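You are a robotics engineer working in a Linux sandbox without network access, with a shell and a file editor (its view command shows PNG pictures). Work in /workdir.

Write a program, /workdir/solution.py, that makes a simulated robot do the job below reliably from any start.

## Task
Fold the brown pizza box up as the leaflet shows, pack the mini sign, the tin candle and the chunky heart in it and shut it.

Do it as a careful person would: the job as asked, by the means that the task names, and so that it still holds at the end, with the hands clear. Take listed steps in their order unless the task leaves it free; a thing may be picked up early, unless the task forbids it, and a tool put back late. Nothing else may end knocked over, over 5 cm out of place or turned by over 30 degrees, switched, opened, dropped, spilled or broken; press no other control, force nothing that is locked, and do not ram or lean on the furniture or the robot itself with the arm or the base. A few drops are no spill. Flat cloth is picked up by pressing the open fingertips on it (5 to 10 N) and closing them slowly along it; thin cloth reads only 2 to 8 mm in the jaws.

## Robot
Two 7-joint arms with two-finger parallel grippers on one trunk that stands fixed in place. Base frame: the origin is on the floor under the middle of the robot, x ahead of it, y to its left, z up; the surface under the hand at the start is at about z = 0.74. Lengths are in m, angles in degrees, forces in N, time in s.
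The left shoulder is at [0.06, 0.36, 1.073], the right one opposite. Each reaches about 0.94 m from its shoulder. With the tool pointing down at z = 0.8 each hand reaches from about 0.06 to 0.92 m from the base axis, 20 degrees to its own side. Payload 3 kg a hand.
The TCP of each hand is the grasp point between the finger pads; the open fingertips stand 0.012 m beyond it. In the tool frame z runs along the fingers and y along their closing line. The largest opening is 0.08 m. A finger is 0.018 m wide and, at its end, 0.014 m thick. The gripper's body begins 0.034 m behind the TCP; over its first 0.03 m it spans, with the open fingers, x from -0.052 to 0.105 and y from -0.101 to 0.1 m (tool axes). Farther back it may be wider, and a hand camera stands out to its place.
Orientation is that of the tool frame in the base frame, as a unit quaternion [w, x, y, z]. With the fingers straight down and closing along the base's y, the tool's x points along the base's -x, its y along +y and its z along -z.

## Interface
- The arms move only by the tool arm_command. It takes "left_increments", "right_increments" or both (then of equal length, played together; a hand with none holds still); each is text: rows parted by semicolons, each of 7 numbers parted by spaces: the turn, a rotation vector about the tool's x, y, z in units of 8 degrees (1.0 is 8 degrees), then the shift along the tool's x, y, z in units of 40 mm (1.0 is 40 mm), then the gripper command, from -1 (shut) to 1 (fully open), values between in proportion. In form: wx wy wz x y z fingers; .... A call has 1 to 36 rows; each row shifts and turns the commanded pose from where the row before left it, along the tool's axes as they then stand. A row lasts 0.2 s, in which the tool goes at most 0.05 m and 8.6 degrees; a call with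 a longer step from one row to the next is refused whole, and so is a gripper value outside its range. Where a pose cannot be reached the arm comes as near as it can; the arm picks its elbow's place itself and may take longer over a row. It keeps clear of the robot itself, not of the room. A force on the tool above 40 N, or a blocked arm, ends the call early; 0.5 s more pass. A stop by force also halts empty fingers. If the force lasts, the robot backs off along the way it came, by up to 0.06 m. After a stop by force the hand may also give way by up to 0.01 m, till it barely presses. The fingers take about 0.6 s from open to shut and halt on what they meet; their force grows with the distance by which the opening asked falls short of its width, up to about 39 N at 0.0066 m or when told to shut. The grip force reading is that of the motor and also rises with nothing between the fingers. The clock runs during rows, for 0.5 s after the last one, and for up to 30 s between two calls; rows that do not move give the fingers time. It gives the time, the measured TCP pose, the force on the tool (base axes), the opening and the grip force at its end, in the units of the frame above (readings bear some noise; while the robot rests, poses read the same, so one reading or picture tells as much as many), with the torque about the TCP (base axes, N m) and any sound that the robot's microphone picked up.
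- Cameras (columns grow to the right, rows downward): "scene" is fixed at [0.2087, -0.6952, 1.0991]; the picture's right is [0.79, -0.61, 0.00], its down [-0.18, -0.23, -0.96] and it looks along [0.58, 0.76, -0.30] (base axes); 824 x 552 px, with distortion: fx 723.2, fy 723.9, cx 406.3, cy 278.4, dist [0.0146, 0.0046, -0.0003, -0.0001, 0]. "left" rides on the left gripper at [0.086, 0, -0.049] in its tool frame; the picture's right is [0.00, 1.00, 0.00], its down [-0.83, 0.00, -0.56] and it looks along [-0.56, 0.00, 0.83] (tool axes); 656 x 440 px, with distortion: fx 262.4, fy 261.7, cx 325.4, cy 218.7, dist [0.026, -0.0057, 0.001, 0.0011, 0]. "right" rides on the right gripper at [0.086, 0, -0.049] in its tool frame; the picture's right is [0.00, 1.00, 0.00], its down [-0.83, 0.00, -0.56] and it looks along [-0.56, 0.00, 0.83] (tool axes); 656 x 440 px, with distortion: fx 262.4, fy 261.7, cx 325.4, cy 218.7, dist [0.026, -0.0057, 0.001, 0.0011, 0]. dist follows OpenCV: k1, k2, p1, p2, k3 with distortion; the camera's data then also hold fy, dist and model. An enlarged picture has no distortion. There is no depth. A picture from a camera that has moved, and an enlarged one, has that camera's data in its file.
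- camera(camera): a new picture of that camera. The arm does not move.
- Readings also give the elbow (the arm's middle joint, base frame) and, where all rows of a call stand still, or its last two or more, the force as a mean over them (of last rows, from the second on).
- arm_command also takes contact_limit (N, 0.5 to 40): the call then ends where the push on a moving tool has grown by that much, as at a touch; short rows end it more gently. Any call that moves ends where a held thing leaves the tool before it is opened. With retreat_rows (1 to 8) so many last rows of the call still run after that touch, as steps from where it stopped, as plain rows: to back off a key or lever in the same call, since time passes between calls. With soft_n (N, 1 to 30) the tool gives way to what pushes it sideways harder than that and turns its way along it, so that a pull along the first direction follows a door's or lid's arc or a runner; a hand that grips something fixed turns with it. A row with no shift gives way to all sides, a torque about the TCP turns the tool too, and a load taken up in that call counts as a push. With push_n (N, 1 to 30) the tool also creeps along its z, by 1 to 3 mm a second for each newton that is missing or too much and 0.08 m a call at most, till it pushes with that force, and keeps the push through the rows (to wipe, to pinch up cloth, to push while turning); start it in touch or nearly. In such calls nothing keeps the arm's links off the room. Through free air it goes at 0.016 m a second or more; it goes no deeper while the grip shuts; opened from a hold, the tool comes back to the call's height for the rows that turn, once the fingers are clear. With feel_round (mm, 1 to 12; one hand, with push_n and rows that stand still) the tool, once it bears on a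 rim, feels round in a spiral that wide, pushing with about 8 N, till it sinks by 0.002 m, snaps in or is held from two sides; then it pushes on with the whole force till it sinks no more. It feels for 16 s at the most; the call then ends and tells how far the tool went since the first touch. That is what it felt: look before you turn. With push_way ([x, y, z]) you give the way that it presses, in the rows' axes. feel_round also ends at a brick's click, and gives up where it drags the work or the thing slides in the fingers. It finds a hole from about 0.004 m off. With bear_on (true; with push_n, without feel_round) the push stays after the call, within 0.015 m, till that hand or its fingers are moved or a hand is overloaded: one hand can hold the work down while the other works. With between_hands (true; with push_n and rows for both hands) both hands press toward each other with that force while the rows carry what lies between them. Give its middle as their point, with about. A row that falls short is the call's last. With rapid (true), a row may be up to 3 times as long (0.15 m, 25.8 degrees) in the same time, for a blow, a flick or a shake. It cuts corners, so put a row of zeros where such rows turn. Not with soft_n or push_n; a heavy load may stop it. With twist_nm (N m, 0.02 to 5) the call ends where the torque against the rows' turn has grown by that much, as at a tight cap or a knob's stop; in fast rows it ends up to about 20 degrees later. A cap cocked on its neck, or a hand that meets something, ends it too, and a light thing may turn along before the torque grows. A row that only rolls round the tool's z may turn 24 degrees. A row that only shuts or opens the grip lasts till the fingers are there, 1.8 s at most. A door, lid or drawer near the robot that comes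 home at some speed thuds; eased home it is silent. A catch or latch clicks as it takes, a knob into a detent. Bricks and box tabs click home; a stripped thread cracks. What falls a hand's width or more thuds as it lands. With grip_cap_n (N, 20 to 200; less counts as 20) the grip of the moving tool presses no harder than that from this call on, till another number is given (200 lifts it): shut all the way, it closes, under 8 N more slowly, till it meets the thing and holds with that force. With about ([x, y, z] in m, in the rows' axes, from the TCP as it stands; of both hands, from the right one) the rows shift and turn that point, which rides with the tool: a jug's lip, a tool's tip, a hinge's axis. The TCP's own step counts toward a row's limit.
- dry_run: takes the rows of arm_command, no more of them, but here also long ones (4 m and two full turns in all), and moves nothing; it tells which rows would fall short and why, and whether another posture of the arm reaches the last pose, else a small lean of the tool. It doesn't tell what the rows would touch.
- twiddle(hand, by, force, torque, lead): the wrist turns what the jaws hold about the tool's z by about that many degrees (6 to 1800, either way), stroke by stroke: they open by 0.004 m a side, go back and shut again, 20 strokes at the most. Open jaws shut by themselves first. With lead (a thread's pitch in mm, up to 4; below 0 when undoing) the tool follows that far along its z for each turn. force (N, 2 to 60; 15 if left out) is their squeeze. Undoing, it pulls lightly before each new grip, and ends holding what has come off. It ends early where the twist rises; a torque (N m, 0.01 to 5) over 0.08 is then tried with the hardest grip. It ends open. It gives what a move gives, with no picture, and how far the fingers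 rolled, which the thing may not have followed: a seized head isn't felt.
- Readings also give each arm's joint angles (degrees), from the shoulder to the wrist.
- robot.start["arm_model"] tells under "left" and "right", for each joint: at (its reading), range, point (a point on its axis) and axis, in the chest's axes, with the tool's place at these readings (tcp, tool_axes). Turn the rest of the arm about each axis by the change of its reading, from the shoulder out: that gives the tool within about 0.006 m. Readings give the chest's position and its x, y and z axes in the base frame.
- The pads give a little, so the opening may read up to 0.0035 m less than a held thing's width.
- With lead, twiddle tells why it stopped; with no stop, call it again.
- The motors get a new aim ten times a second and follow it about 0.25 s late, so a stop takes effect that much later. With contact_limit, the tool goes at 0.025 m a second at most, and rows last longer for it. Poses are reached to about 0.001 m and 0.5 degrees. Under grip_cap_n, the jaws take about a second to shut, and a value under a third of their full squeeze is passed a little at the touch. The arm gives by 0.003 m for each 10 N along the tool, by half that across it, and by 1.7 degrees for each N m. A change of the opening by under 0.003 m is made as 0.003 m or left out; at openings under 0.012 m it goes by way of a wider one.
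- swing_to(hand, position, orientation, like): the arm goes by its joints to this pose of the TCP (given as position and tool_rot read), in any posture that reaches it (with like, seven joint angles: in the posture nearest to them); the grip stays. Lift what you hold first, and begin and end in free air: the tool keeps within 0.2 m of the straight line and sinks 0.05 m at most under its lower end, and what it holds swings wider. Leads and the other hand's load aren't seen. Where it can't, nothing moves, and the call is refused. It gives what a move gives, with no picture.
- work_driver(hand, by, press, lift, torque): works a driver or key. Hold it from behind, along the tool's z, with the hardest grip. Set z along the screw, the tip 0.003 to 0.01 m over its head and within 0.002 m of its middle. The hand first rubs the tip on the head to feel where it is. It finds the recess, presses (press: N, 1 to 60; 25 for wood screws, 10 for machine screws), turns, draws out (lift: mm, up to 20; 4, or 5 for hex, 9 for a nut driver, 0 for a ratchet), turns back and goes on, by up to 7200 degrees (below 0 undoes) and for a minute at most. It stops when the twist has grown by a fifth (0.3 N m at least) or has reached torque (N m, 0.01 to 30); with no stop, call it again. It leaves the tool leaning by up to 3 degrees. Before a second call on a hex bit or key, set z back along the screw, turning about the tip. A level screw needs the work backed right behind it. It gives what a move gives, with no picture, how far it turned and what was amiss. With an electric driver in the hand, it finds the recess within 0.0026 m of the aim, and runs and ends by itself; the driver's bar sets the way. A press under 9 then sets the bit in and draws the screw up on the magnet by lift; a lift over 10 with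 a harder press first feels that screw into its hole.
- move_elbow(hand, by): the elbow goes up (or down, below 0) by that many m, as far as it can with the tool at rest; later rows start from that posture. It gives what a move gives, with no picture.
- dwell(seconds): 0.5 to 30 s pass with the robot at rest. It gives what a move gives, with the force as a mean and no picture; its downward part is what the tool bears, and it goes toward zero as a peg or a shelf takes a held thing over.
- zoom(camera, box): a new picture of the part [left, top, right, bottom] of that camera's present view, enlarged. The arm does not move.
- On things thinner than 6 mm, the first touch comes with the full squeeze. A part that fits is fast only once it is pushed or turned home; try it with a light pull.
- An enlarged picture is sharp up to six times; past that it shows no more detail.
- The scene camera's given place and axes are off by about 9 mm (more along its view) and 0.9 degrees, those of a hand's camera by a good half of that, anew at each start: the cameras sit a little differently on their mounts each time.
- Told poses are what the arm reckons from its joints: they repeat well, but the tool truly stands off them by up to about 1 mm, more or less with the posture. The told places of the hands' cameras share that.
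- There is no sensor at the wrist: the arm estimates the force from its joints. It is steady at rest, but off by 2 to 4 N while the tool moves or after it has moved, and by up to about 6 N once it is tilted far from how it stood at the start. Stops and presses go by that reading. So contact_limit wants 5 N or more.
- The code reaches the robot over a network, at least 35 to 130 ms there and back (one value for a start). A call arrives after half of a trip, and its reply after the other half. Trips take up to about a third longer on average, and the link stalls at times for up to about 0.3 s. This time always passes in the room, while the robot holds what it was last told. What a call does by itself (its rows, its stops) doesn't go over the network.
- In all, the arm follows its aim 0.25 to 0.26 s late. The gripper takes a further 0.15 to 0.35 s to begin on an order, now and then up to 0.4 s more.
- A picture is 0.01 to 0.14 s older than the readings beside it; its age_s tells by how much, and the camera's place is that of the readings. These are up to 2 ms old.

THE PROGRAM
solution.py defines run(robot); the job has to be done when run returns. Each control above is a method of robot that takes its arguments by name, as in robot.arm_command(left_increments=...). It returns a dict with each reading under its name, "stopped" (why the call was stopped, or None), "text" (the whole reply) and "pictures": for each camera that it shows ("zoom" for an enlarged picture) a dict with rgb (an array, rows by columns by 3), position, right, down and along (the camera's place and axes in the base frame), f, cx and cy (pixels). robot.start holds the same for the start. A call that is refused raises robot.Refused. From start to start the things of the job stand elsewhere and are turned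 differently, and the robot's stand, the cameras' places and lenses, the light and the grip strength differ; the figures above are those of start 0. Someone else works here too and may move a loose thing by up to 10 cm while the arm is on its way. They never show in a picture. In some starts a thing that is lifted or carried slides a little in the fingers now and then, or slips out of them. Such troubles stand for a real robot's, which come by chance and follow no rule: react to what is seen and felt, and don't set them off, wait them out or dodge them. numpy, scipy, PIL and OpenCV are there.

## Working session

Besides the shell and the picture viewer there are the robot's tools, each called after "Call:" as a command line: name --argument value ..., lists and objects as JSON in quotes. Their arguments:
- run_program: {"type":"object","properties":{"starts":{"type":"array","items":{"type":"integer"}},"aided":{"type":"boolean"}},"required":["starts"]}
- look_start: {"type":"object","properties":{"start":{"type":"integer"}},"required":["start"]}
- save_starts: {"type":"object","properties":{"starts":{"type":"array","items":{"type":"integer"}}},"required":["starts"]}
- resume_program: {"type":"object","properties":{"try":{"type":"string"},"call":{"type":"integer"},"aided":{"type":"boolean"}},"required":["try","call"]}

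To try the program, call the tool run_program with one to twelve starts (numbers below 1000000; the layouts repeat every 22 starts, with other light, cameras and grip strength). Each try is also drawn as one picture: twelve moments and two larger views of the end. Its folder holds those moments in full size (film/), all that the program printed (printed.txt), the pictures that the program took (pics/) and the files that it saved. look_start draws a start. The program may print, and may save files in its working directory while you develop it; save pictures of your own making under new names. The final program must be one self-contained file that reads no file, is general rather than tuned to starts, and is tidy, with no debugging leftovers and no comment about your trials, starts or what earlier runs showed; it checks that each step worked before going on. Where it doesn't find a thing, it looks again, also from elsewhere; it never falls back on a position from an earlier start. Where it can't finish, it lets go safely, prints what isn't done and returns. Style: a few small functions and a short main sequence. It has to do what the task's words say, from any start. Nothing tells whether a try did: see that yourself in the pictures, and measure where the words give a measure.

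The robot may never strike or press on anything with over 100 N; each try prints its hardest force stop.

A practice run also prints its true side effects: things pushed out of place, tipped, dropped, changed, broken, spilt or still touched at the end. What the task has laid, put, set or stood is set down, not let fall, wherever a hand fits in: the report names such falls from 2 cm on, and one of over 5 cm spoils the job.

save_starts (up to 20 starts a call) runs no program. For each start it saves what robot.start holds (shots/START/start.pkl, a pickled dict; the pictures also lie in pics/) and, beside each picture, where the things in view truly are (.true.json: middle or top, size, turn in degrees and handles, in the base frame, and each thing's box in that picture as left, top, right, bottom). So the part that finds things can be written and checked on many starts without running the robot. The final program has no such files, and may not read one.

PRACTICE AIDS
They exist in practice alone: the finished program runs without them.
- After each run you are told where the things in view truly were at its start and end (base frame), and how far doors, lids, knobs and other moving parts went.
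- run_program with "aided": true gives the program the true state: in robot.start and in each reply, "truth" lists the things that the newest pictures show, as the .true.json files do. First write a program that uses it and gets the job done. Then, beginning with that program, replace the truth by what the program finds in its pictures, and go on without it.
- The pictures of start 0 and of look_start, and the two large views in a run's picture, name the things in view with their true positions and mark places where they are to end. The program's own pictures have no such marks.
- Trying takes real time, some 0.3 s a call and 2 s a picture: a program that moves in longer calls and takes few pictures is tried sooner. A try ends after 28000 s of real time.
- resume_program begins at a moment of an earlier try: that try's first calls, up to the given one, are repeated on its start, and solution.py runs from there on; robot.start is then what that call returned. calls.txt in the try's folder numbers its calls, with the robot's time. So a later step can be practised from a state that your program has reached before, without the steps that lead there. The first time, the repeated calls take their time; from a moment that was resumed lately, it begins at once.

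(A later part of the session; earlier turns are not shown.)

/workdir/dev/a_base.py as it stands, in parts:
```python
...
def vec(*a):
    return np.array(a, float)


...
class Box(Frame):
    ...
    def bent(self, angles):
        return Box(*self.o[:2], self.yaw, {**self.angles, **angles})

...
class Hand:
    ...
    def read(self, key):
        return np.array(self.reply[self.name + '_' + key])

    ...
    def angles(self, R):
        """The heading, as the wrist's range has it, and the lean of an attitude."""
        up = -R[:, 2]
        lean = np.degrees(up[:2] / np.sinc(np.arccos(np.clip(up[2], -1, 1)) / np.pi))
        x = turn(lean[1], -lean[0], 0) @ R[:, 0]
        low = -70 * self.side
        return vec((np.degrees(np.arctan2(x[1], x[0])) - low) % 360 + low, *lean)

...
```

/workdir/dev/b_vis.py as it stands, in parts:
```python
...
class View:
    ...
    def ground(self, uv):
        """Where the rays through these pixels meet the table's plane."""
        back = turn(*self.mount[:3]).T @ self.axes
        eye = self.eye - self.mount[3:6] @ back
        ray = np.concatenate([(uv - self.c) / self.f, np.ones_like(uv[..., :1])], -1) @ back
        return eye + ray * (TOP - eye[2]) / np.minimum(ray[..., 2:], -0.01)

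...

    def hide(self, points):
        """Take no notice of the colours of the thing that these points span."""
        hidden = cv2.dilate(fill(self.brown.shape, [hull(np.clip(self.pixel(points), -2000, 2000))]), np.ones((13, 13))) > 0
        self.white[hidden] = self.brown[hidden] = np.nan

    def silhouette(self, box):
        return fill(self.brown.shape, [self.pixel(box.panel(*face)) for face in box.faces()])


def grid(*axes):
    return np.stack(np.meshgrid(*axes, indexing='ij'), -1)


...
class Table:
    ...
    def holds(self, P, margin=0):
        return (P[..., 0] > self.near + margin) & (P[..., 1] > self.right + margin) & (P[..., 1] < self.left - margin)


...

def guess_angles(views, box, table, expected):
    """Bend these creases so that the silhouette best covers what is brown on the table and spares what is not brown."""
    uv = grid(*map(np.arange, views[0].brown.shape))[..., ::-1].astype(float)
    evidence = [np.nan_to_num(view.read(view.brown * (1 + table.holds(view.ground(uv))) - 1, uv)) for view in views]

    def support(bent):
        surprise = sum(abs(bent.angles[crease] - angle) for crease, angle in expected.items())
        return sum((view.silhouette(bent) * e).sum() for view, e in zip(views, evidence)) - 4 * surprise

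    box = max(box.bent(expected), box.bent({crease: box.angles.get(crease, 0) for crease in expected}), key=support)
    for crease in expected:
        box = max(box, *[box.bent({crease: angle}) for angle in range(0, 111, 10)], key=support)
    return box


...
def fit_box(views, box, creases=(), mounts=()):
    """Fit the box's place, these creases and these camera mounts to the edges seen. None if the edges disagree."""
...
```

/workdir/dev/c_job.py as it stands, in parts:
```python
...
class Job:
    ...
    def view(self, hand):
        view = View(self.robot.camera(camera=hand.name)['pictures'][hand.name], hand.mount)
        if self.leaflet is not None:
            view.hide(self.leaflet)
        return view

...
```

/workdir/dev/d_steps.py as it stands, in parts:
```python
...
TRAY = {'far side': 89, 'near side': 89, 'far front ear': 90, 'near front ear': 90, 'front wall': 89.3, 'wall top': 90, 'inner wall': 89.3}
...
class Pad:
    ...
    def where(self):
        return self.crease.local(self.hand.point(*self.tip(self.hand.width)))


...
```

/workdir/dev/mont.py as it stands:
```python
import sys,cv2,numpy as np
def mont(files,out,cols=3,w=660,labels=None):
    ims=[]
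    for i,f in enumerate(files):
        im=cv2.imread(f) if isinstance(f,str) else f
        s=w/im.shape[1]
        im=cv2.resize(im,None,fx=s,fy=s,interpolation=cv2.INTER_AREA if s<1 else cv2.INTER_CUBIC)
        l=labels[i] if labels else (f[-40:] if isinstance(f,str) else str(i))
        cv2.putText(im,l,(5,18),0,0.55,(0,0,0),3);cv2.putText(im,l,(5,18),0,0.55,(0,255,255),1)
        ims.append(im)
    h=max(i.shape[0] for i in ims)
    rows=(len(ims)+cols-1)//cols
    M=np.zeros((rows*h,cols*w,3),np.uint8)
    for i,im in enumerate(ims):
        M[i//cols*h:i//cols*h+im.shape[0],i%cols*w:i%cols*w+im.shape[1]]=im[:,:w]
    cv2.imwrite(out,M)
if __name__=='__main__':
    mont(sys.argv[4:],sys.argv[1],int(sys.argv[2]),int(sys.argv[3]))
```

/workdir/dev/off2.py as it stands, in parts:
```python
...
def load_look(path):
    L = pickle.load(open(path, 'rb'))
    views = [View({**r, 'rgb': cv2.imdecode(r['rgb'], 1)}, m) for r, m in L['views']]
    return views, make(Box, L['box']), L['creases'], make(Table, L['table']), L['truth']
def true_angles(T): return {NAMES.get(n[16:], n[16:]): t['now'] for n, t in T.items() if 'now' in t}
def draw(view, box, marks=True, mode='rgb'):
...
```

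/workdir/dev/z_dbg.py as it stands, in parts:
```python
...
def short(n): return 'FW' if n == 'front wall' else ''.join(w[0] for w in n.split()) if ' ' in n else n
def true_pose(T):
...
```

Call:
resume_program --try "100_start1" --call 294 --aided true

```text
start 1: the program ran to its end; ended at 667 s after 20 calls; force stops 1, the hardest at 40 N; side effects: none; picture: runs/105_start1/film.png
truly, at the start (base frame, m): brown pizza box middle [0.655, 0.013, 0.741], turned 151.0 degrees; mini sign middle [0.562, -0.413, 0.751], turned 77.0 degrees; brown pizza box inside top [0.655, 0.011, 0.743], turned 151.0 degrees; tin candle middle [0.686, -0.428, 0.756], turned 11.0 degrees; chunky heart middle [0.795, 0.261, 0.75], turned -158.0 degrees; brown pizza box front wall middle [0.712, 0.113, 0.741], turned to -0.0 degrees (shut 90.0, open 0.0); brown pizza box wall top middle [0.726, 0.137, 0.741], turned to -0.0 degrees (shut 90.0, open 0.0); brown pizza box inner wall middle [0.739, 0.161, 0.741], turned to 0.0 degrees (shut 90.0, open 0.0); brown pizza box right front ear middle [0.617, 0.169, 0.741], turned to -0.0 degrees (shut 90.0, open 0.0); brown pizza box lid flap middle [0.492, -0.277, 0.741], turned to 0.0 degrees (shut 90.0, open 0.0); brown pizza box right side middle [0.559, 0.067, 0.741], turned to 0.0 degrees (shut 90.0, open 0.0); brown pizza box left front ear middle [0.809, 0.06, 0.741], turned to -0.0 degrees (shut 90.0, open 0.0); brown pizza box left lid wing middle [0.63, -0.237, 0.741], turned to 0.0 degrees (shut 90.0, open 0.0); brown pizza box left side middle [0.752, -0.042, 0.741], turned to 0.0 degrees (shut 90.0, open 0.0); brown pizza box lid middle [0.544, -0.184, 0.741], turned to -0.0 degrees (shut 90.0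, open 0.0); brown pizza box back wall middle [0.598, -0.088, 0.741], turned to -0.0 degrees (shut 90.0, open 0.0)
truly, at the end (base frame, m): brown pizza box middle [0.609, 0.091, 0.741], turned 179.0 degrees; mini sign middle [0.562, -0.413, 0.751], turned 77.0 degrees; brown pizza box inside top [0.609, 0.09, 0.743], turned 179.0 degrees; tin candle middle [0.686, -0.428, 0.756], turned 11.0 degrees; chunky heart middle [0.795, 0.261, 0.75], turned -158.0 degrees; brown pizza box right lid wing middle [0.512, -0.074, 0.855], turned to 46.0 degrees (shut 90.0, open 0.0); brown pizza box lid flap middle [0.606, -0.116, 0.929], turned to 87.2 degrees (shut 90.0, open 0.0); brown pizza box wall top middle [0.61, 0.18, 0.79], turned to 90.3 degrees (shut 90.0, open 0.0); brown pizza box lid middle [0.607, -0.085, 0.845], turned to 16.7 degrees (shut 90.0, open 0.0); brown pizza box inner wall middle [0.61, 0.176, 0.766], turned to 88.8 degrees (shut 90.0, open 0.0); brown pizza box front wall middle [0.61, 0.183, 0.766], turned to 89.4 degrees (shut 90.0, open 0.0); brown pizza box right side middle [0.522, 0.092, 0.766], turned to 89.3 degrees (shut 90.0, open 0.0); brown pizza box left side middle [0.696, 0.09, 0.766], turned to 89.3 degrees (shut 90.0, open 0.0); brown pizza box right back ear middle [0.548, 0.003, 0.766], turned to 87.7 degrees (shut 90.0, open 0.0); brown pizza box left lid wing middle [0.701, -0.075, 0.856], turned to 52.0 degrees (shut 90.0, open 0.0); brown pizza box back wall middle [0.608, -0.019, 0.757], turned to 40.0 degrees (shut 90.0, open 0.0)
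truly, parts that move: brown pizza box front wall turns from 90 (shut) to 0 (open) degrees: -0 at the start, -0 to 90.5 on the way, 89.4 at the end; brown pizza box wall top turns from 90 (shut) to 0 (open) degrees: -0 at the start, -0 to 97.5 on the way, 90.3 at the end; brown pizza box inner wall turns from 90 (shut) to 0 (open) degrees: 0 at the start, 0 to 108 on the way, 88.8 at the end; brown pizza box right front ear turns from 90 (shut) to 0 (open) degrees: -0 at the start, -0 to 117.4 on the way, 89.6 at the end; brown pizza box lid flap turns from 90 (shut) to 0 (open) degrees: 0 at the start, 0 to 167.8 on the way, 87.2 at the end; brown pizza box right side turns from 90 (shut) to 0 (open) degrees: 0 at the start, 0 to 90.1 on the way, 89.3 at the end; brown pizza box left front ear turns from 90 (shut) to 0 (open) degrees: -0 at the start, -0 to 118.2 on the way, 89.6 at the end; brown pizza box left lid wing turns from 90 (shut) to 0 (open) degrees: 0 at the start, 0 to 104.3 on the way, 52 at the end
294/0s raise_back
296/636s    l  | wt=90 FW=89 iw=89 nfe=90 ffe=90 ns=89 fs=89 flap=81 nbe=88 fbe=87 lid=-1 | [607.7  91.9  -0.7] | tip [-0.2 94.6 54.9] F [ 1.3 -0.5 -0.2] w 0.0
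298/641s    l step contact_limit |  | [607.7  91.9  -0.7] | tip [ 0.2 94.6 48.6] F [0.3 1.6 0.9] w 0.0
300/642s    l push bear_on |  | [608.   91.1  -0.7] | tip [ 0.6 94.  48.3] F [-6.3  1.4 19.3] w 0.0
302/645s    r  | fw=52 nw=46 | [608.3  91.1  -0.6] | tip [  -0.5 -347.1   20.8] F [1.4 0.5 2.5] w 0.0
305/658s    r  | flap=87 lid=17 | [608.7  91.1  -0.7] | tip [   0.9 -240.8  130.2] F [0.5 1.8 1.9] w 0.0
307/660s    r step |  | [609.3  91.1  -0.6] | tip [   0.  -280.5  130. ] F [0.9 0.5 1.7] w 0.0
309/661s    r step |  | [609.3  91.1  -0.6] | tip [   0.5 -281.1  130.2] F [0.9 0.8 1.5] w 0.0
311/662s    l step |  | [608.7  91.1  -0.7] | tip [ -0.1  94.8 109.1] F [0.9 1.2 0.3] w 0.0
314/666s  look [608.7  91.3  -0.3] err [-0.1  0.1  0.3] bw=39(40) lid=18(17)
```

```bash
cd /workdir; python3 - <<'E'
exec(open('/workdir/dev/off2.py').read())
ims=[]
for f in ('100_start3/look_113','100_start0/look_111','100_start1/look_257'):
    views,box,cr,table,T=load_look('runs/%s.pkl'%f)
    for v in views:
        r,g,b=np.moveaxis(cv2.GaussianBlur(v.rgb,(0,0),1.2),2,0); h=(g-b)/(r-b+1e-3)
        ims+=[draw(v,None), cv2.applyColorMap((np.clip((h-0.3)/0.45,0,1)*255).astype(np.uint8),cv2.COLORMAP_JET)*(v.brown>0.5)[...,None].astype(np.uint8)]
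mont(ims,'/tmp/a.png',4,480)
E
```

```text
(no output)
```

View /tmp/a.png

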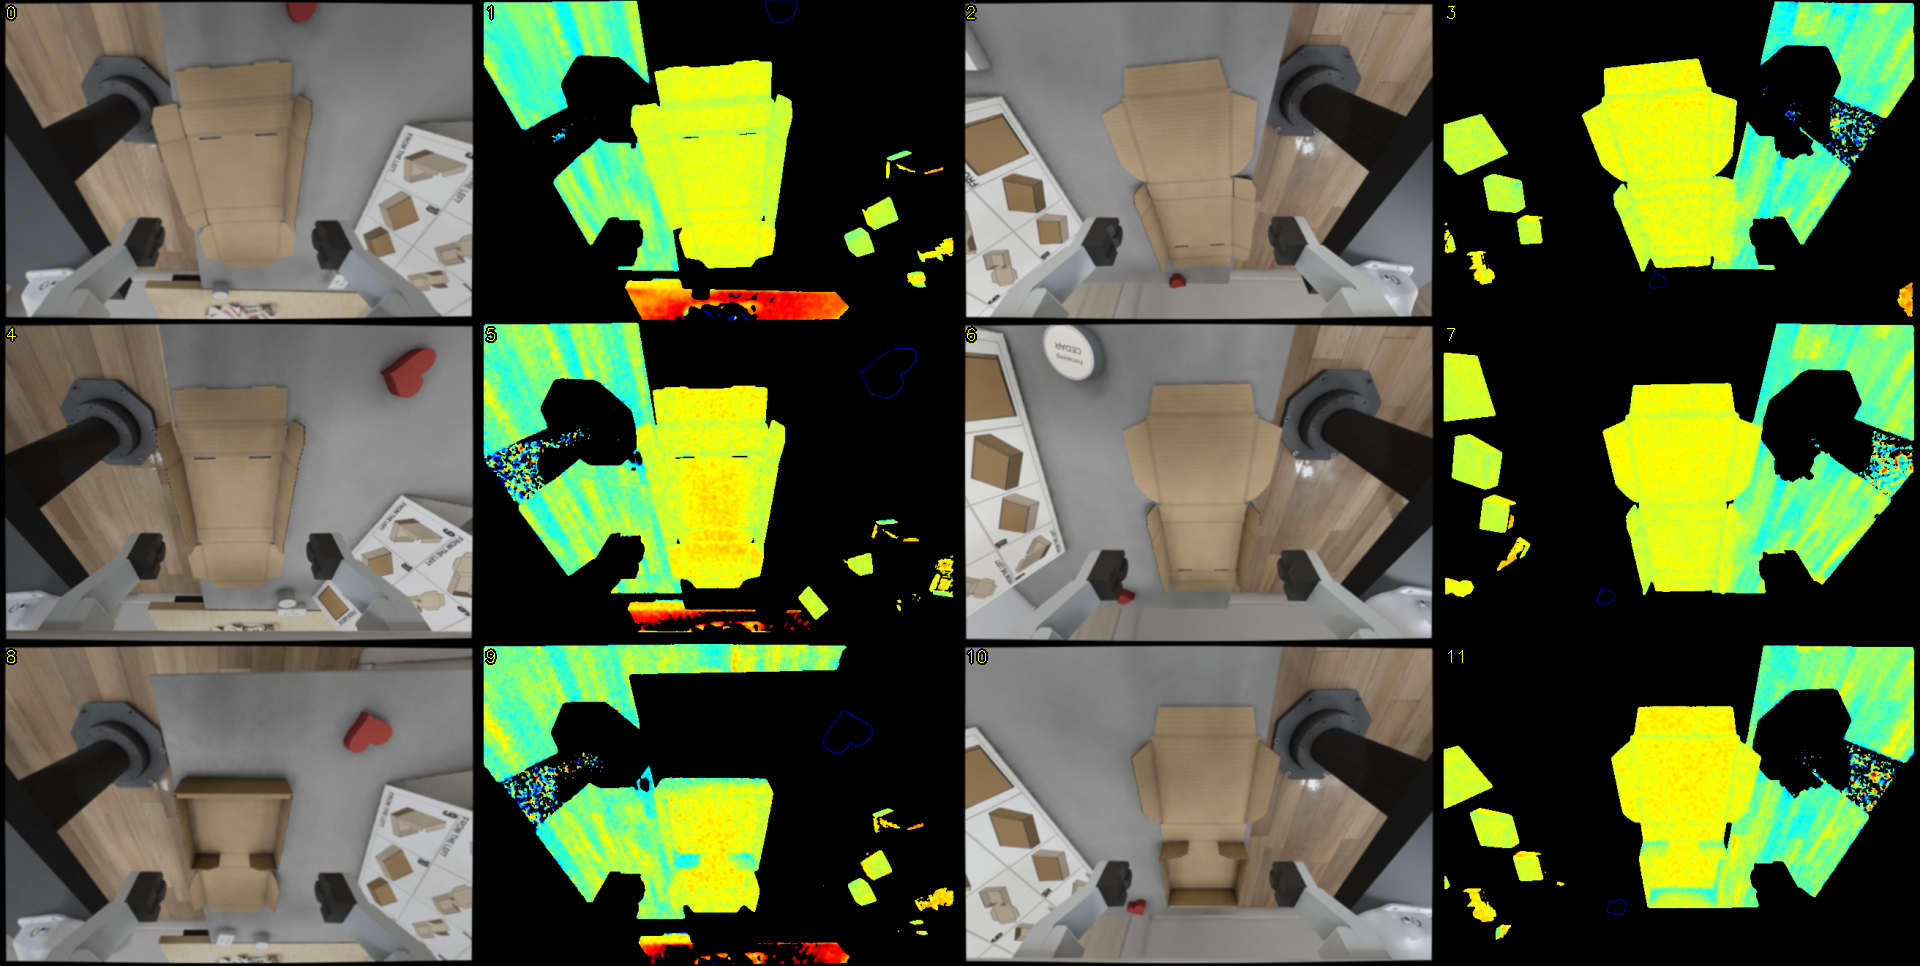

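```bash
cd /workdir; python3 - <<'E'
def sub(f,a,b,n=1):
    s=open(f).read(); assert s.count(a)==n,(f,a,s.count(a)); open(f,'w').write(s.replace(a,b))
V='dev/b_vis.py'
s=open(V).read()
i=s.index("def guess_angles"); j=s.index("    def support(bent)")
s=s[:i]+'''def guess_angles(views, box, table, expected):
    """Bend these creases so that the silhouette best covers what looks like card and spares what does not."""
    evidence = [view.card(table) for view in views]

'''+s[j:]
open(V,'w').write(s)
sub(V,"    def hide(self, points):",'''    def card(self, table):
        """For each pixel, from -1 to 1, whether it shows card. Beyond the table's edge, the floor is a redder brown."""
        uv = grid(*map(np.arange, self.brown.shape))[..., ::-1].astype(float)
        over_table = table.holds(self.ground(uv))
        hue = cv2.blur((self.rgb[..., 1] - self.rgb[..., 2]) / np.maximum(self.warmth, 0.01), (5, 5))
        usual = np.median(np.r_[hue[over_table & (self.brown > 0.9)], 0.58])
        likely = np.where(over_table, 1, np.clip((hue - usual) / 0.03 + 1.3, -1, 1))
        return np.nan_to_num(self.read(self.brown * (1 + likely) - 1, uv))

    def hide(self, points):''')
E
cat > dev/t10.py <<'E'
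exec(open('/workdir/dev/off2.py').read())
log=lambda *a: None
def show(tag,views,box,cr,table,T):
    g=guess_angles(views,box,table,cr); locked=box.angles.get('front wall')==89.3 and 'front wall' not in cr
    f=fit_box(views,g,[c for c in g.angles if not(locked and c in TRAY)]); A=true_angles(T); tp=true_pose(T)
    print(tag, f and tp is not None and vec(*f.o[:2],f.yaw)-tp, ' '.join('%s=%.0f/%s(%s)'%(short(c),g.angles[c],'%.0f'%f.angles[c] if f else '-','%.0f'%A[c] if c in A else '') for c in cr))
for run in sys.argv[1:]:
    fs=sorted(glob.glob('/workdir/runs/%s/look_*.pkl'%run),key=lambda f:int(f.split('_')[-1][:-4])); prev=None
    for f in fs:
        views,box,cr,table,T=load_look(f)
        if cr:
            show(f[14:-4],views,box,cr,table,T)
            if prev and prev[2]!=cr: show('      undone',prev[0],box,cr,table,prev[4])
        prev=views,box,cr,table,T
E
python3 dev/t10.py 100_start0 100_start1 100_start3
```

```text
100_start0/look_97 [-1.1 -1.1 -0.1] fs=80/74(74) ffe=0/-6(-6) fbe=-10/-6(-6)
      undone [-0.9 -1.3 -0.1] fs=0/0(0) ffe=0/0(0) fbe=0/0()
100_start0/look_111 [-0.5 -1.8  0.1] ns=76/73(74) nfe=0/-7(-7) nbe=-10/-8()
      undone [-1.1 -1.2 -0.1] ns=10/2() nfe=0/-3(-0) nbe=0/0()
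100_start0/look_126 [-0.3 -2.2 -0.1] ffe=78/72(72) nfe=78/79(73) fs=70/71(71) ns=60/66(72)
      undone [-0.5 -1.8  0.1] ffe=-6/-6(-6) nfe=-9/-8(-7) fs=74/74(74) ns=70/74(74)
100_start0/look_151 [-0.6 -2.3  0.1] wt=10/2(17) FW=10/8(0) iw=5/-1(0)
      undone [-0.3 -2.3 -0.1] wt=0/-1(-0) FW=0/1(0) iw=0/-0(-0)
100_start0/look_171 [-0.7 -2.3 -0. ] wt=0/-1(18) FW=8/10(0) iw=0/-0(1)
100_start0/look_196 [-0.9 -2.1  0. ] wt=-1/-2(17) FW=10/10(0) iw=0/0(0)
100_start0/look_216 [-0.7 -2.1 -0. ] wt=0/-2(18) FW=10/11(1) iw=0/-0(1)
100_start1/look_113 [-0.4  0.8  0.5] fs=80/73(74) ffe=0/-6(-7) fbe=-10/-7(-7)
      undone [-0.2  1.2  0.3] fs=0/1() ffe=0/-0(0) fbe=0/-0()
100_start1/look_127 [-0.4  1.   0.5] ns=70/72(74) nfe=-10/-9(-9) nbe=-10/-8()
      undone [-0.3  0.8  0.5] ns=10/5() nfe=0/-1(-0) nbe=0/0()
100_start1/look_142 [-0.5  0.9  0.5] ffe=70/72(70) nfe=78/76(72) fs=70/71(72) ns=70/71(72)
      undone [-0.4  1.   0.5] ffe=-6/-6(-7) nfe=-9/-9(-9) fs=73/73(74) ns=70/72(74)
100_start1/look_167 [-0.1  0.7  0.4] wt=25/16(21) FW=8/8(4) iw=5/-2(0)
      undone [-0.5  0.9  0.5] wt=0/-2(-0) FW=0/2(0) iw=0/-2(-0)
100_start1/look_198 [0.6 0.5 0.2] fs=89/91(89) ns=89/82(89) ffe=90/89(90) nfe=90/89(90) FW=100/89(89) wt=90/91(89) iw=89/89(90)
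      undone [-0.1  0.7  0.4] fs=71/71(72) ns=60/62(72) ffe=90/88(70) nfe=90/91(72) FW=8/9(4) wt=16/14(21) iw=-2/-2(0)
100_start1/look_213 [-0.5  1.   0.4] fbe=90/89() nbe=90/90()
      undone [-0.2  0.6  0.4] fbe=90/90() nbe=90/90()
100_start1/look_243 [-0.6  0.8  0.6] fw=60/51(52)
      undone [-0.5  1.   0.4] fw=0/2(0)
100_start1/look_257 [-0.5  0.7  0.6] nw=50/46(46)
      undone [-0.6  0.8  0.6] nw=10/2(0)
100_start1/look_280 [-0.6  1.3  0.5] flap=80/78(87)
      undone [-0.4  0.6  0.6] flap=0/2(0)
100_start1/look_294 [-0.3  0.7  0.4] bw=15/18() lid=0/-4(-1)
      undone [-0.4  1.2  0.4] bw=0/5() lid=0/-6(0)
100_start1/look_301 [-0.1 -0.3  0.2] bw=18/15() lid=-4/-1(-1)
      undone [-0.3  0.6  0.4] bw=18/18() lid=-4/-4(-1)
100_start1/look_308 [-0.2 -0.6  0.2] bw=15/15() lid=-1/-1(-1)
100_start1/look_315 [-0.  -0.5  0.1] bw=15/15() lid=-1/-1(-1)
100_start1/look_326 [0.2 0.5 0.1] bw=15/14() lid=-1/-2(-2)
100_start3/look_100 [ 0.5  0.8 -0.2] fs=80/74(74) ffe=0/-5(-7) fbe=-10/-5(-7)
      undone [ 0.2  0.2 -0.2] fs=0/0(0) ffe=0/0(0) fbe=0/1()
100_start3/look_113 [ 0.   1.5 -0. ] ns=60/38(23) nfe=0/-2(0) nbe=0/-6()
      undone [ 0.5  1.3 -0.2] ns=40/48() nfe=0/-1(0) nbe=0/-4()
100_start3/look_139 [ 0.2  0.7 -0.4] ffe=80/76(71) nfe=0/-2(0) fs=73/71(71) ns=40/32()
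      undone [-0.1  1.6 -0.2] ffe=-5/-5(-7) nfe=0/-1(0) fs=73/73(73) ns=40/34()
100_start3/look_164 [-0.3  2.  -0.2] wt=30/26(21) FW=8/1(3) iw=5/0(0)
      undone [ 0.1  1.5 -0.4] wt=0/10(-0) FW=0/-9(0) iw=0/10(-0)
100_start3/look_195 [ 0.2  2.1 -0.2] fs=90/77(77) ns=20/24(22) ffe=60/66(77) nfe=0/7(-0) FW=40/54(51) wt=10/15(54) iw=89/86(48)
      undone [-0.2  2.1 -0.2] fs=71/71(71) ns=30/28() ffe=90/87(71) nfe=10/3(0) FW=0/1(3) wt=26/27(21) iw=0/-1(0)
100_start3/look_235 [ 0.7  2.  -0.3] fs=73/75(75) ns=20/19() ffe=90/91(76) nfe=20/7(-0) FW=60/55(51) wt=80/50(50) iw=90/86(48)
      undone [ 0.1  2.1 -0.2] fs=73/73(74) ns=30/28() ffe=90/90(70) nfe=10/4(-0) FW=44/44(41) wt=22/26(52) iw=77/73(47)
100_start3/look_257 [ 0.8  2.  -0.5] fs=75/76(76) ns=30/24() ffe=90/91(76) nfe=20/6(-0) FW=60/55(51) wt=80/49(52) iw=90/86(48)
100_start3/look_288 [ 0.7  1.4 -0.2] fs=100/79(79) ns=20/22(22) ffe=60/64(80) nfe=0/4(-0) FW=30/52(50) wt=20/20(50) iw=89/84(55)
```

```bash
cd /workdir; python3 - <<'E'
exec(open('/workdir/dev/off2.py').read())
v0,_,_,table,T=load_look('runs/100_start1/look_198.pkl')
v1,box,cr,table,T=load_look('runs/100_start1/look_213.pkl')
print(box.angles)
ims=[]
for views in (v0,v1):
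    ev=[v.card(table) for v in views]
    for c in cr: print(c,[[int((v.silhouette(box.bent({**cr,c:a}))*e).sum()-(v.silhouette(box.bent(cr))*e).sum()) for v,e in zip(views,ev)] for a in (-7,20,50,70,110)])
    ims+=[draw(v,box if views is v0 else box.bent(cr))[40:400,150:500] for v in views]
mont(ims,'/tmp/a.png',4,480)
E
```

```text
{'far side': 89, 'far front ear': 90, 'far back ear': np.float64(-6.36224629370092), 'near side': 89, 'near front ear': 90, 'near back ear': np.float64(9.548345945507753), 'wall top': 90, 'front wall': 89.3, 'inner wall': 89.3}
far back ear [[-56, 276], [4, 2], [3, 2], [2, 0], [-17, 0]]
near back ear [[-14, 387], [9, 4], [5, 1], [3, 0], [-8, 0]]
far back ear [[-101, -370], [1, -13], [3, -3], [3, 0], [-17, 0]]
near back ear [[-65, 55], [13, 2], [7, 0], [5, 0], [-23, 0]]
```

View /tmp/a.png

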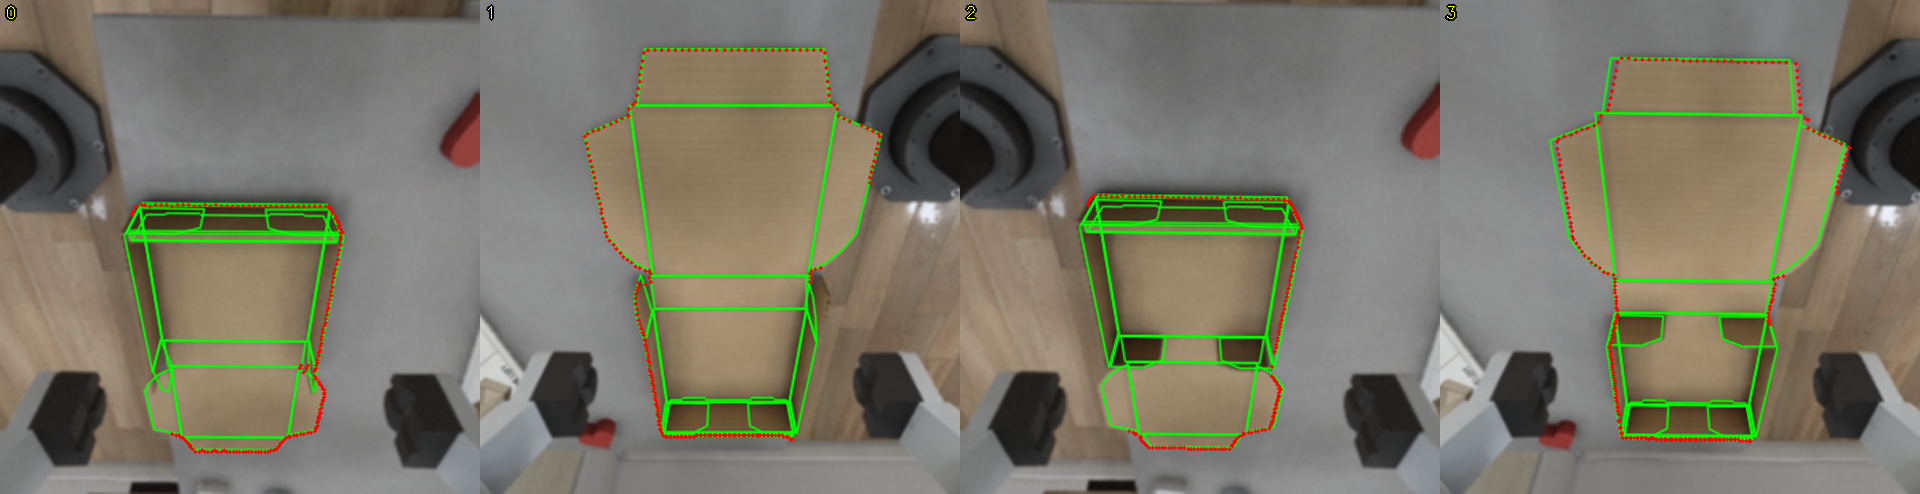

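```bash
cd /workdir && cat dev/a_base.py
```

```text
"""Fold the pizza box, pack the sign, the candle and the heart in it, and shut it.

Lengths are in mm and angles in degrees. The box's frame lies on the table under the middle of its
base, with x toward the far side wall and y toward the front wall.
"""
from collections import defaultdict
from contextlib import suppress

import cv2
import numpy as np
from numpy.linalg import norm
from scipy.optimize import least_squares
from scipy.spatial import cKDTree
from scipy.spatial.transform import Rotation

TOP = 740.0
STILL = (None, None, None)


class Stopped(Exception):
    """A move did not go as planned; the step may be tried again."""


class Unfinished(Exception):
    """The job cannot be carried on."""


# ------------------------------------------------------------------ geometry

def vec(*a):
    return np.array(a, float)


def sin(a):
    return np.sin(np.radians(a))


def cos(a):
    return np.cos(np.radians(a))


def turn(x, y, z):
    return Rotation.from_rotvec(np.radians([x, y, z])).as_matrix()


def attitude(heading, lean_x=0, lean_y=0):
    """The tool pointing down, its camera toward `heading`, its wrist leaning toward +x and +y."""
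    return turn(-lean_y, lean_x, 0) @ turn(0, 0, heading) @ turn(180, 0, 0)


class Frame:
    """A level frame on the table."""

    def __init__(self, x, y, yaw):
        self.o, self.yaw, self.R = vec(x, y, TOP), yaw, turn(0, 0, yaw)

    def at(self, x, y, z=0):
        return self.o + self.R @ vec(x, y, z)

    def local(self, p):
        return (p - self.o) @ self.R

    def sub(self, x, y, yaw):
        return Frame(*self.at(x, y)[:2], self.yaw + yaw)

    def toward(self, other, share):
        return Frame(*(self.o + share * (other.o - self.o))[:2], self.yaw + share * (other.yaw - self.yaw))

    def tool(self, x, y, z, heading, lean=(0, 0), width=80, point=(0, 0, 12)):
        """The hand's pose (position, attitude, opening) that puts `point` of the tool at x, y, z."""
        R = self.R @ attitude(heading, *lean)
        return self.at(x, y, z) - R @ vec(*point), R, width


ROOM = Frame(0, 0, 0)


def rect(x0, x1, y0, y1):
    return [(x0, y0), (x1, y0), (x1, y1), (x0, y1)]


def mirrored(*half):
    return [*half, *[(-x, y) for x, y in half[::-1]]]


def side_panels(name, s):
    def flip(*outline):
        return [(x * s, y) for x, y in outline]
    side = name + ' side'
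    return {side: ('base', (86.6 * s, 0), (s, 0), flip(*rect(86.6, 134.6, -88.2, 88.2))),
            name + ' front ear': (side, (0, 88.2), (0, 1), flip((90, 88.2), (133, 88.2), (133, 127.5), (122.5, 147), (90, 147))),
            name + ' back ear': (side, (0, -88.2), (0, -1), flip((90, -88.2), (133, -88.2), (133, -123), (122.5, -143), (90, -143))),
            name + ' wing': ('lid', (82 * s, 0), (s, 0), flip((82, -305), (122.3, -290), (122.3, -192), (112.5, -173), (99, -157), (82, -145)))}


# The blank's panels: the parent, a point of the crease, the way outward from it, and the outline when flat.
PANELS = {'base': (None, None, None, rect(-86.6, 86.6, -91.5, 91.5)),
          'front wall': ('base', (0, 91.5), (0, 1), rect(-85, 85, 91.5, 139.7)),
          'wall top': ('front wall', (0, 139.7), (0, 1), rect(-83.5, 83.5, 139.7, 146.4)),
          'inner wall': ('wall top', (0, 146.4), (0, 1), mirrored((83.5, 146.4), (81.5, 191.5), (65, 191.5), (63, 194.5), (33, 194.5), (31, 191.5))),
          'back wall': ('base', (0, -91.5), (0, -1), rect(-85, 85, -139.7, -91.5)),
          'lid': ('back wall', (0, -139.7), (0, -1), rect(-82, 82, -312.5, -139.7)),
          'flap': ('lid', (0, -312.5), (0, -1), mirrored((76, -312.5), (65.5, -351.7))),
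          **side_panels('far', 1), **side_panels('near', -1)}


def folded(name, angles):
    """The turn and shift that take a panel from the flat blank to its place at these crease angles."""
    parent, point, out, _ = PANELS[name]
    if parent is None:
        return np.eye(3), np.zeros(3)
    R, o = turn(*(angles.get(name, 0) * vec(out[1], -out[0], 0))), vec(*point, 1.5)
    Rp, tp = folded(parent, angles)
    return Rp @ R, Rp @ (o - R @ o) + tp


def carried(name, angles, x, y):
    """Where a point of a panel's outer face comes to be."""
    R, t = folded(name, angles)
    return R @ vec(x, y, 0) + t


class Box(Frame):
    """Where the box is, and how far its creases are bent."""

    def __init__(self, x, y, yaw, angles=()):
        super().__init__(x, y, yaw)
        self.angles = dict(angles)

    def moved(self, frame):
        return Box(*frame.o[:2], frame.yaw, self.angles)

    def bent(self, angles):
        return Box(*self.o[:2], self.yaw, {**self.angles, **angles})

    def panel(self, name, points):
        R, t = folded(name, self.angles)
        return (points @ R.T + t) @ self.R.T + self.o

    def outlines(self):
        return [self.panel(name, np.c_[outline, np.zeros(len(outline))]) for name, (*_, outline) in PANELS.items()]

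    def faces(self):
        """Each panel's outline as it is seen from above: on its inner face when flat, on its outer face when upright."""
        for name, (*_, outline) in PANELS.items():
            yield name, np.c_[outline, np.full(len(outline), np.clip(4 * folded(name, self.angles)[0][2, 2], 0, 3))]


def along_outline(outline, step):
    """Points all round a polygon, and the side that each lies on."""
    sides = np.roll(outline, -1, 0) - outline
    counts = np.maximum(norm(sides, axis=1) // step, 1).astype(int)
    points = [corner + side * (np.arange(n)[:, None] + 0.5) / n for corner, side, n in zip(outline, sides, counts)]
    return np.concatenate(points), np.repeat(sides, counts, 0)


# ------------------------------------------------------------------ moving

class Hand:
    """One arm. It keeps track of the commanded pose (p, R, w), which the rows are relative to."""

    def __init__(self, robot, name):
        self.robot, self.name, self.side = robot, name, 1 if name == 'left' else -1
        self.shoulder, self.mount = vec(60, 360 * self.side, 1073), np.zeros(7)
        self.reply, self.way_out, self.other, self.clicks = robot.start, np.zeros(3), None, 0
        self.w = self.width
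        self.sync()

    def read(self, key):
        return np.array(self.reply[self.name + '_' + key])

    @property
    def width(self):
        return float(self.read('width')) * 1000

    def pose(self):
        return self.read('position') * 1000, Rotation.from_quat(self.read('tool_rot')[[1, 2, 3, 0]]).as_matrix()

    def point(self, x=0, y=0, z=12):
        p, R = self.pose()
        return p + R @ vec(x, y, z)

    def sync(self):
        (self.p, self.R), self.crept = self.pose(), False

    def angles(self, R):
        """The heading, as the wrist's range has it, and the lean of an attitude."""
        up = -R[:, 2]
        lean = np.degrees(up[:2] / np.sinc(np.arccos(np.clip(up[2], -1, 1)) / np.pi))
        x = turn(lean[1], -lean[0], 0) @ R[:, 0]
        low = -70 * self.side
        return vec((np.degrees(np.arctan2(x[1], x[0])) - low) % 360 + low, *lean)

    def path(self, way, step=40, swing=7.5):
        """One pose for each row on the way through the given ones, in which None keeps a part as it is."""
        poses = [(self.p, self.R, self.w)]
        for goal in way:
            p, R, w = (old if new is None else new for old, new in zip(poses[-1], goal))
            p0, a0, a = poses[-1][0], self.angles(poses[-1][1]), self.angles(R)
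            n = max(1, int(np.ceil(max(norm(p - p0) / step, norm(a - a0) / swing) - 1e-6)))
            poses += [(p0 + t * (p - p0), attitude(*(a0 + t * (a - a0))), w) for t in np.arange(1, n + 1) / n]
        return poses[1:]

    def rows(self, poses):
        rows = []
        for p, R, w in poses:
            spin = np.degrees(Rotation.from_matrix(self.R.T @ R).as_rotvec())
            rows.append(' '.join('%.5f' % v for v in (*spin / 8, *(p - self.p) @ self.R / 40, np.clip(w / 40 - 1, -1, 1))))
            self.p, self.R, self.w = p, R, w
        return ';'.join(rows)

    def go(self, *way, step=40, swing=7.5, push=None, **options):
        if push is not None:
            options.update(push_n=float(norm(push)), push_way=list(push @ self.R / norm(push)))
        return play({self: self.path(way, step, swing)}, **options)

    def can(self, *way):
        """Whether the arm could go through these poses."""
        state = self.p, self.R, self.w
        rows = self.rows(self.path(way, 150, 30))
        self.p, self.R, self.w = state
        try:
            return self.name + ' hand would fall short' not in self.robot.dry_run(**{self.name + '_increments': rows})
        except self.robot.Refused:
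            return False

    def shift(self, d, w=None, **options):
        return self.go((self.p + d, None, w), **options)

    def jaws(self, w):
        self.go((None, None, w), *[STILL] * 4)

    def press(self, force, **options):
        self.go(*[STILL] * 4, push=vec(0, 0, -force), **options)

    def touch(self, depth=9):
        """Sink slowly until the fingers meet something."""
        if not self.shift(vec(0, 0, -depth), step=0.5, contact_limit=6):
            raise Stopped('nothing was felt under the %s hand' % self.name)

    def enter(self, pose, height=70, aside=60):
        """Come to the pose from above and from the hand's own side."""
        p, R, w = pose
        z = max(p[2] + 15, TOP + height)
        self.go((vec(*self.p[:2], max(self.p[2], z)), None, None), (vec(p[0], p[1] + aside * self.side, z), R, w), (vec(*p[:2], z), R, w), pose)

    def leave(self, d, w=None):
        """Go clear of what the hand bears on."""
        self.go((self.p + d, None, w), STILL, step=25)
        self.sync()


def play(paths, **options):
    """Send hands along their paths, together. True if a touch that was asked for ended the move."""
    count, first = max(map(len, paths.values())), next(iter(paths))
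    for i in range(0, count, 36):
        rows = {hand.name + '_increments': hand.rows((path + path[-1:] * count)[i:min(i + 36, count)]) for hand, path in paths.items()}
        first.reply = first.other.reply = reply = first.robot.arm_command(**rows, **options)
        first.clicks += sum(line.count('click') for line in reply['text'].splitlines() if 'heard' in line)
        trouble = reply['stopped']
        for hand in paths:
            hand.crept = hand.crept or 'push_n' in options
            if not hand.crept and norm(hand.pose()[0] - hand.p) > 6 + norm(hand.read('wrist_force')):
                trouble = trouble or 'the %s hand fell short' % hand.name
        if trouble:
            for hand in (first, first.other):
                if hand in paths or not hand.crept:
                    hand.sync()
            if reply['stopped'] and 'contact_limit' in options:
                return True
            raise Stopped(trouble)
    return False
```

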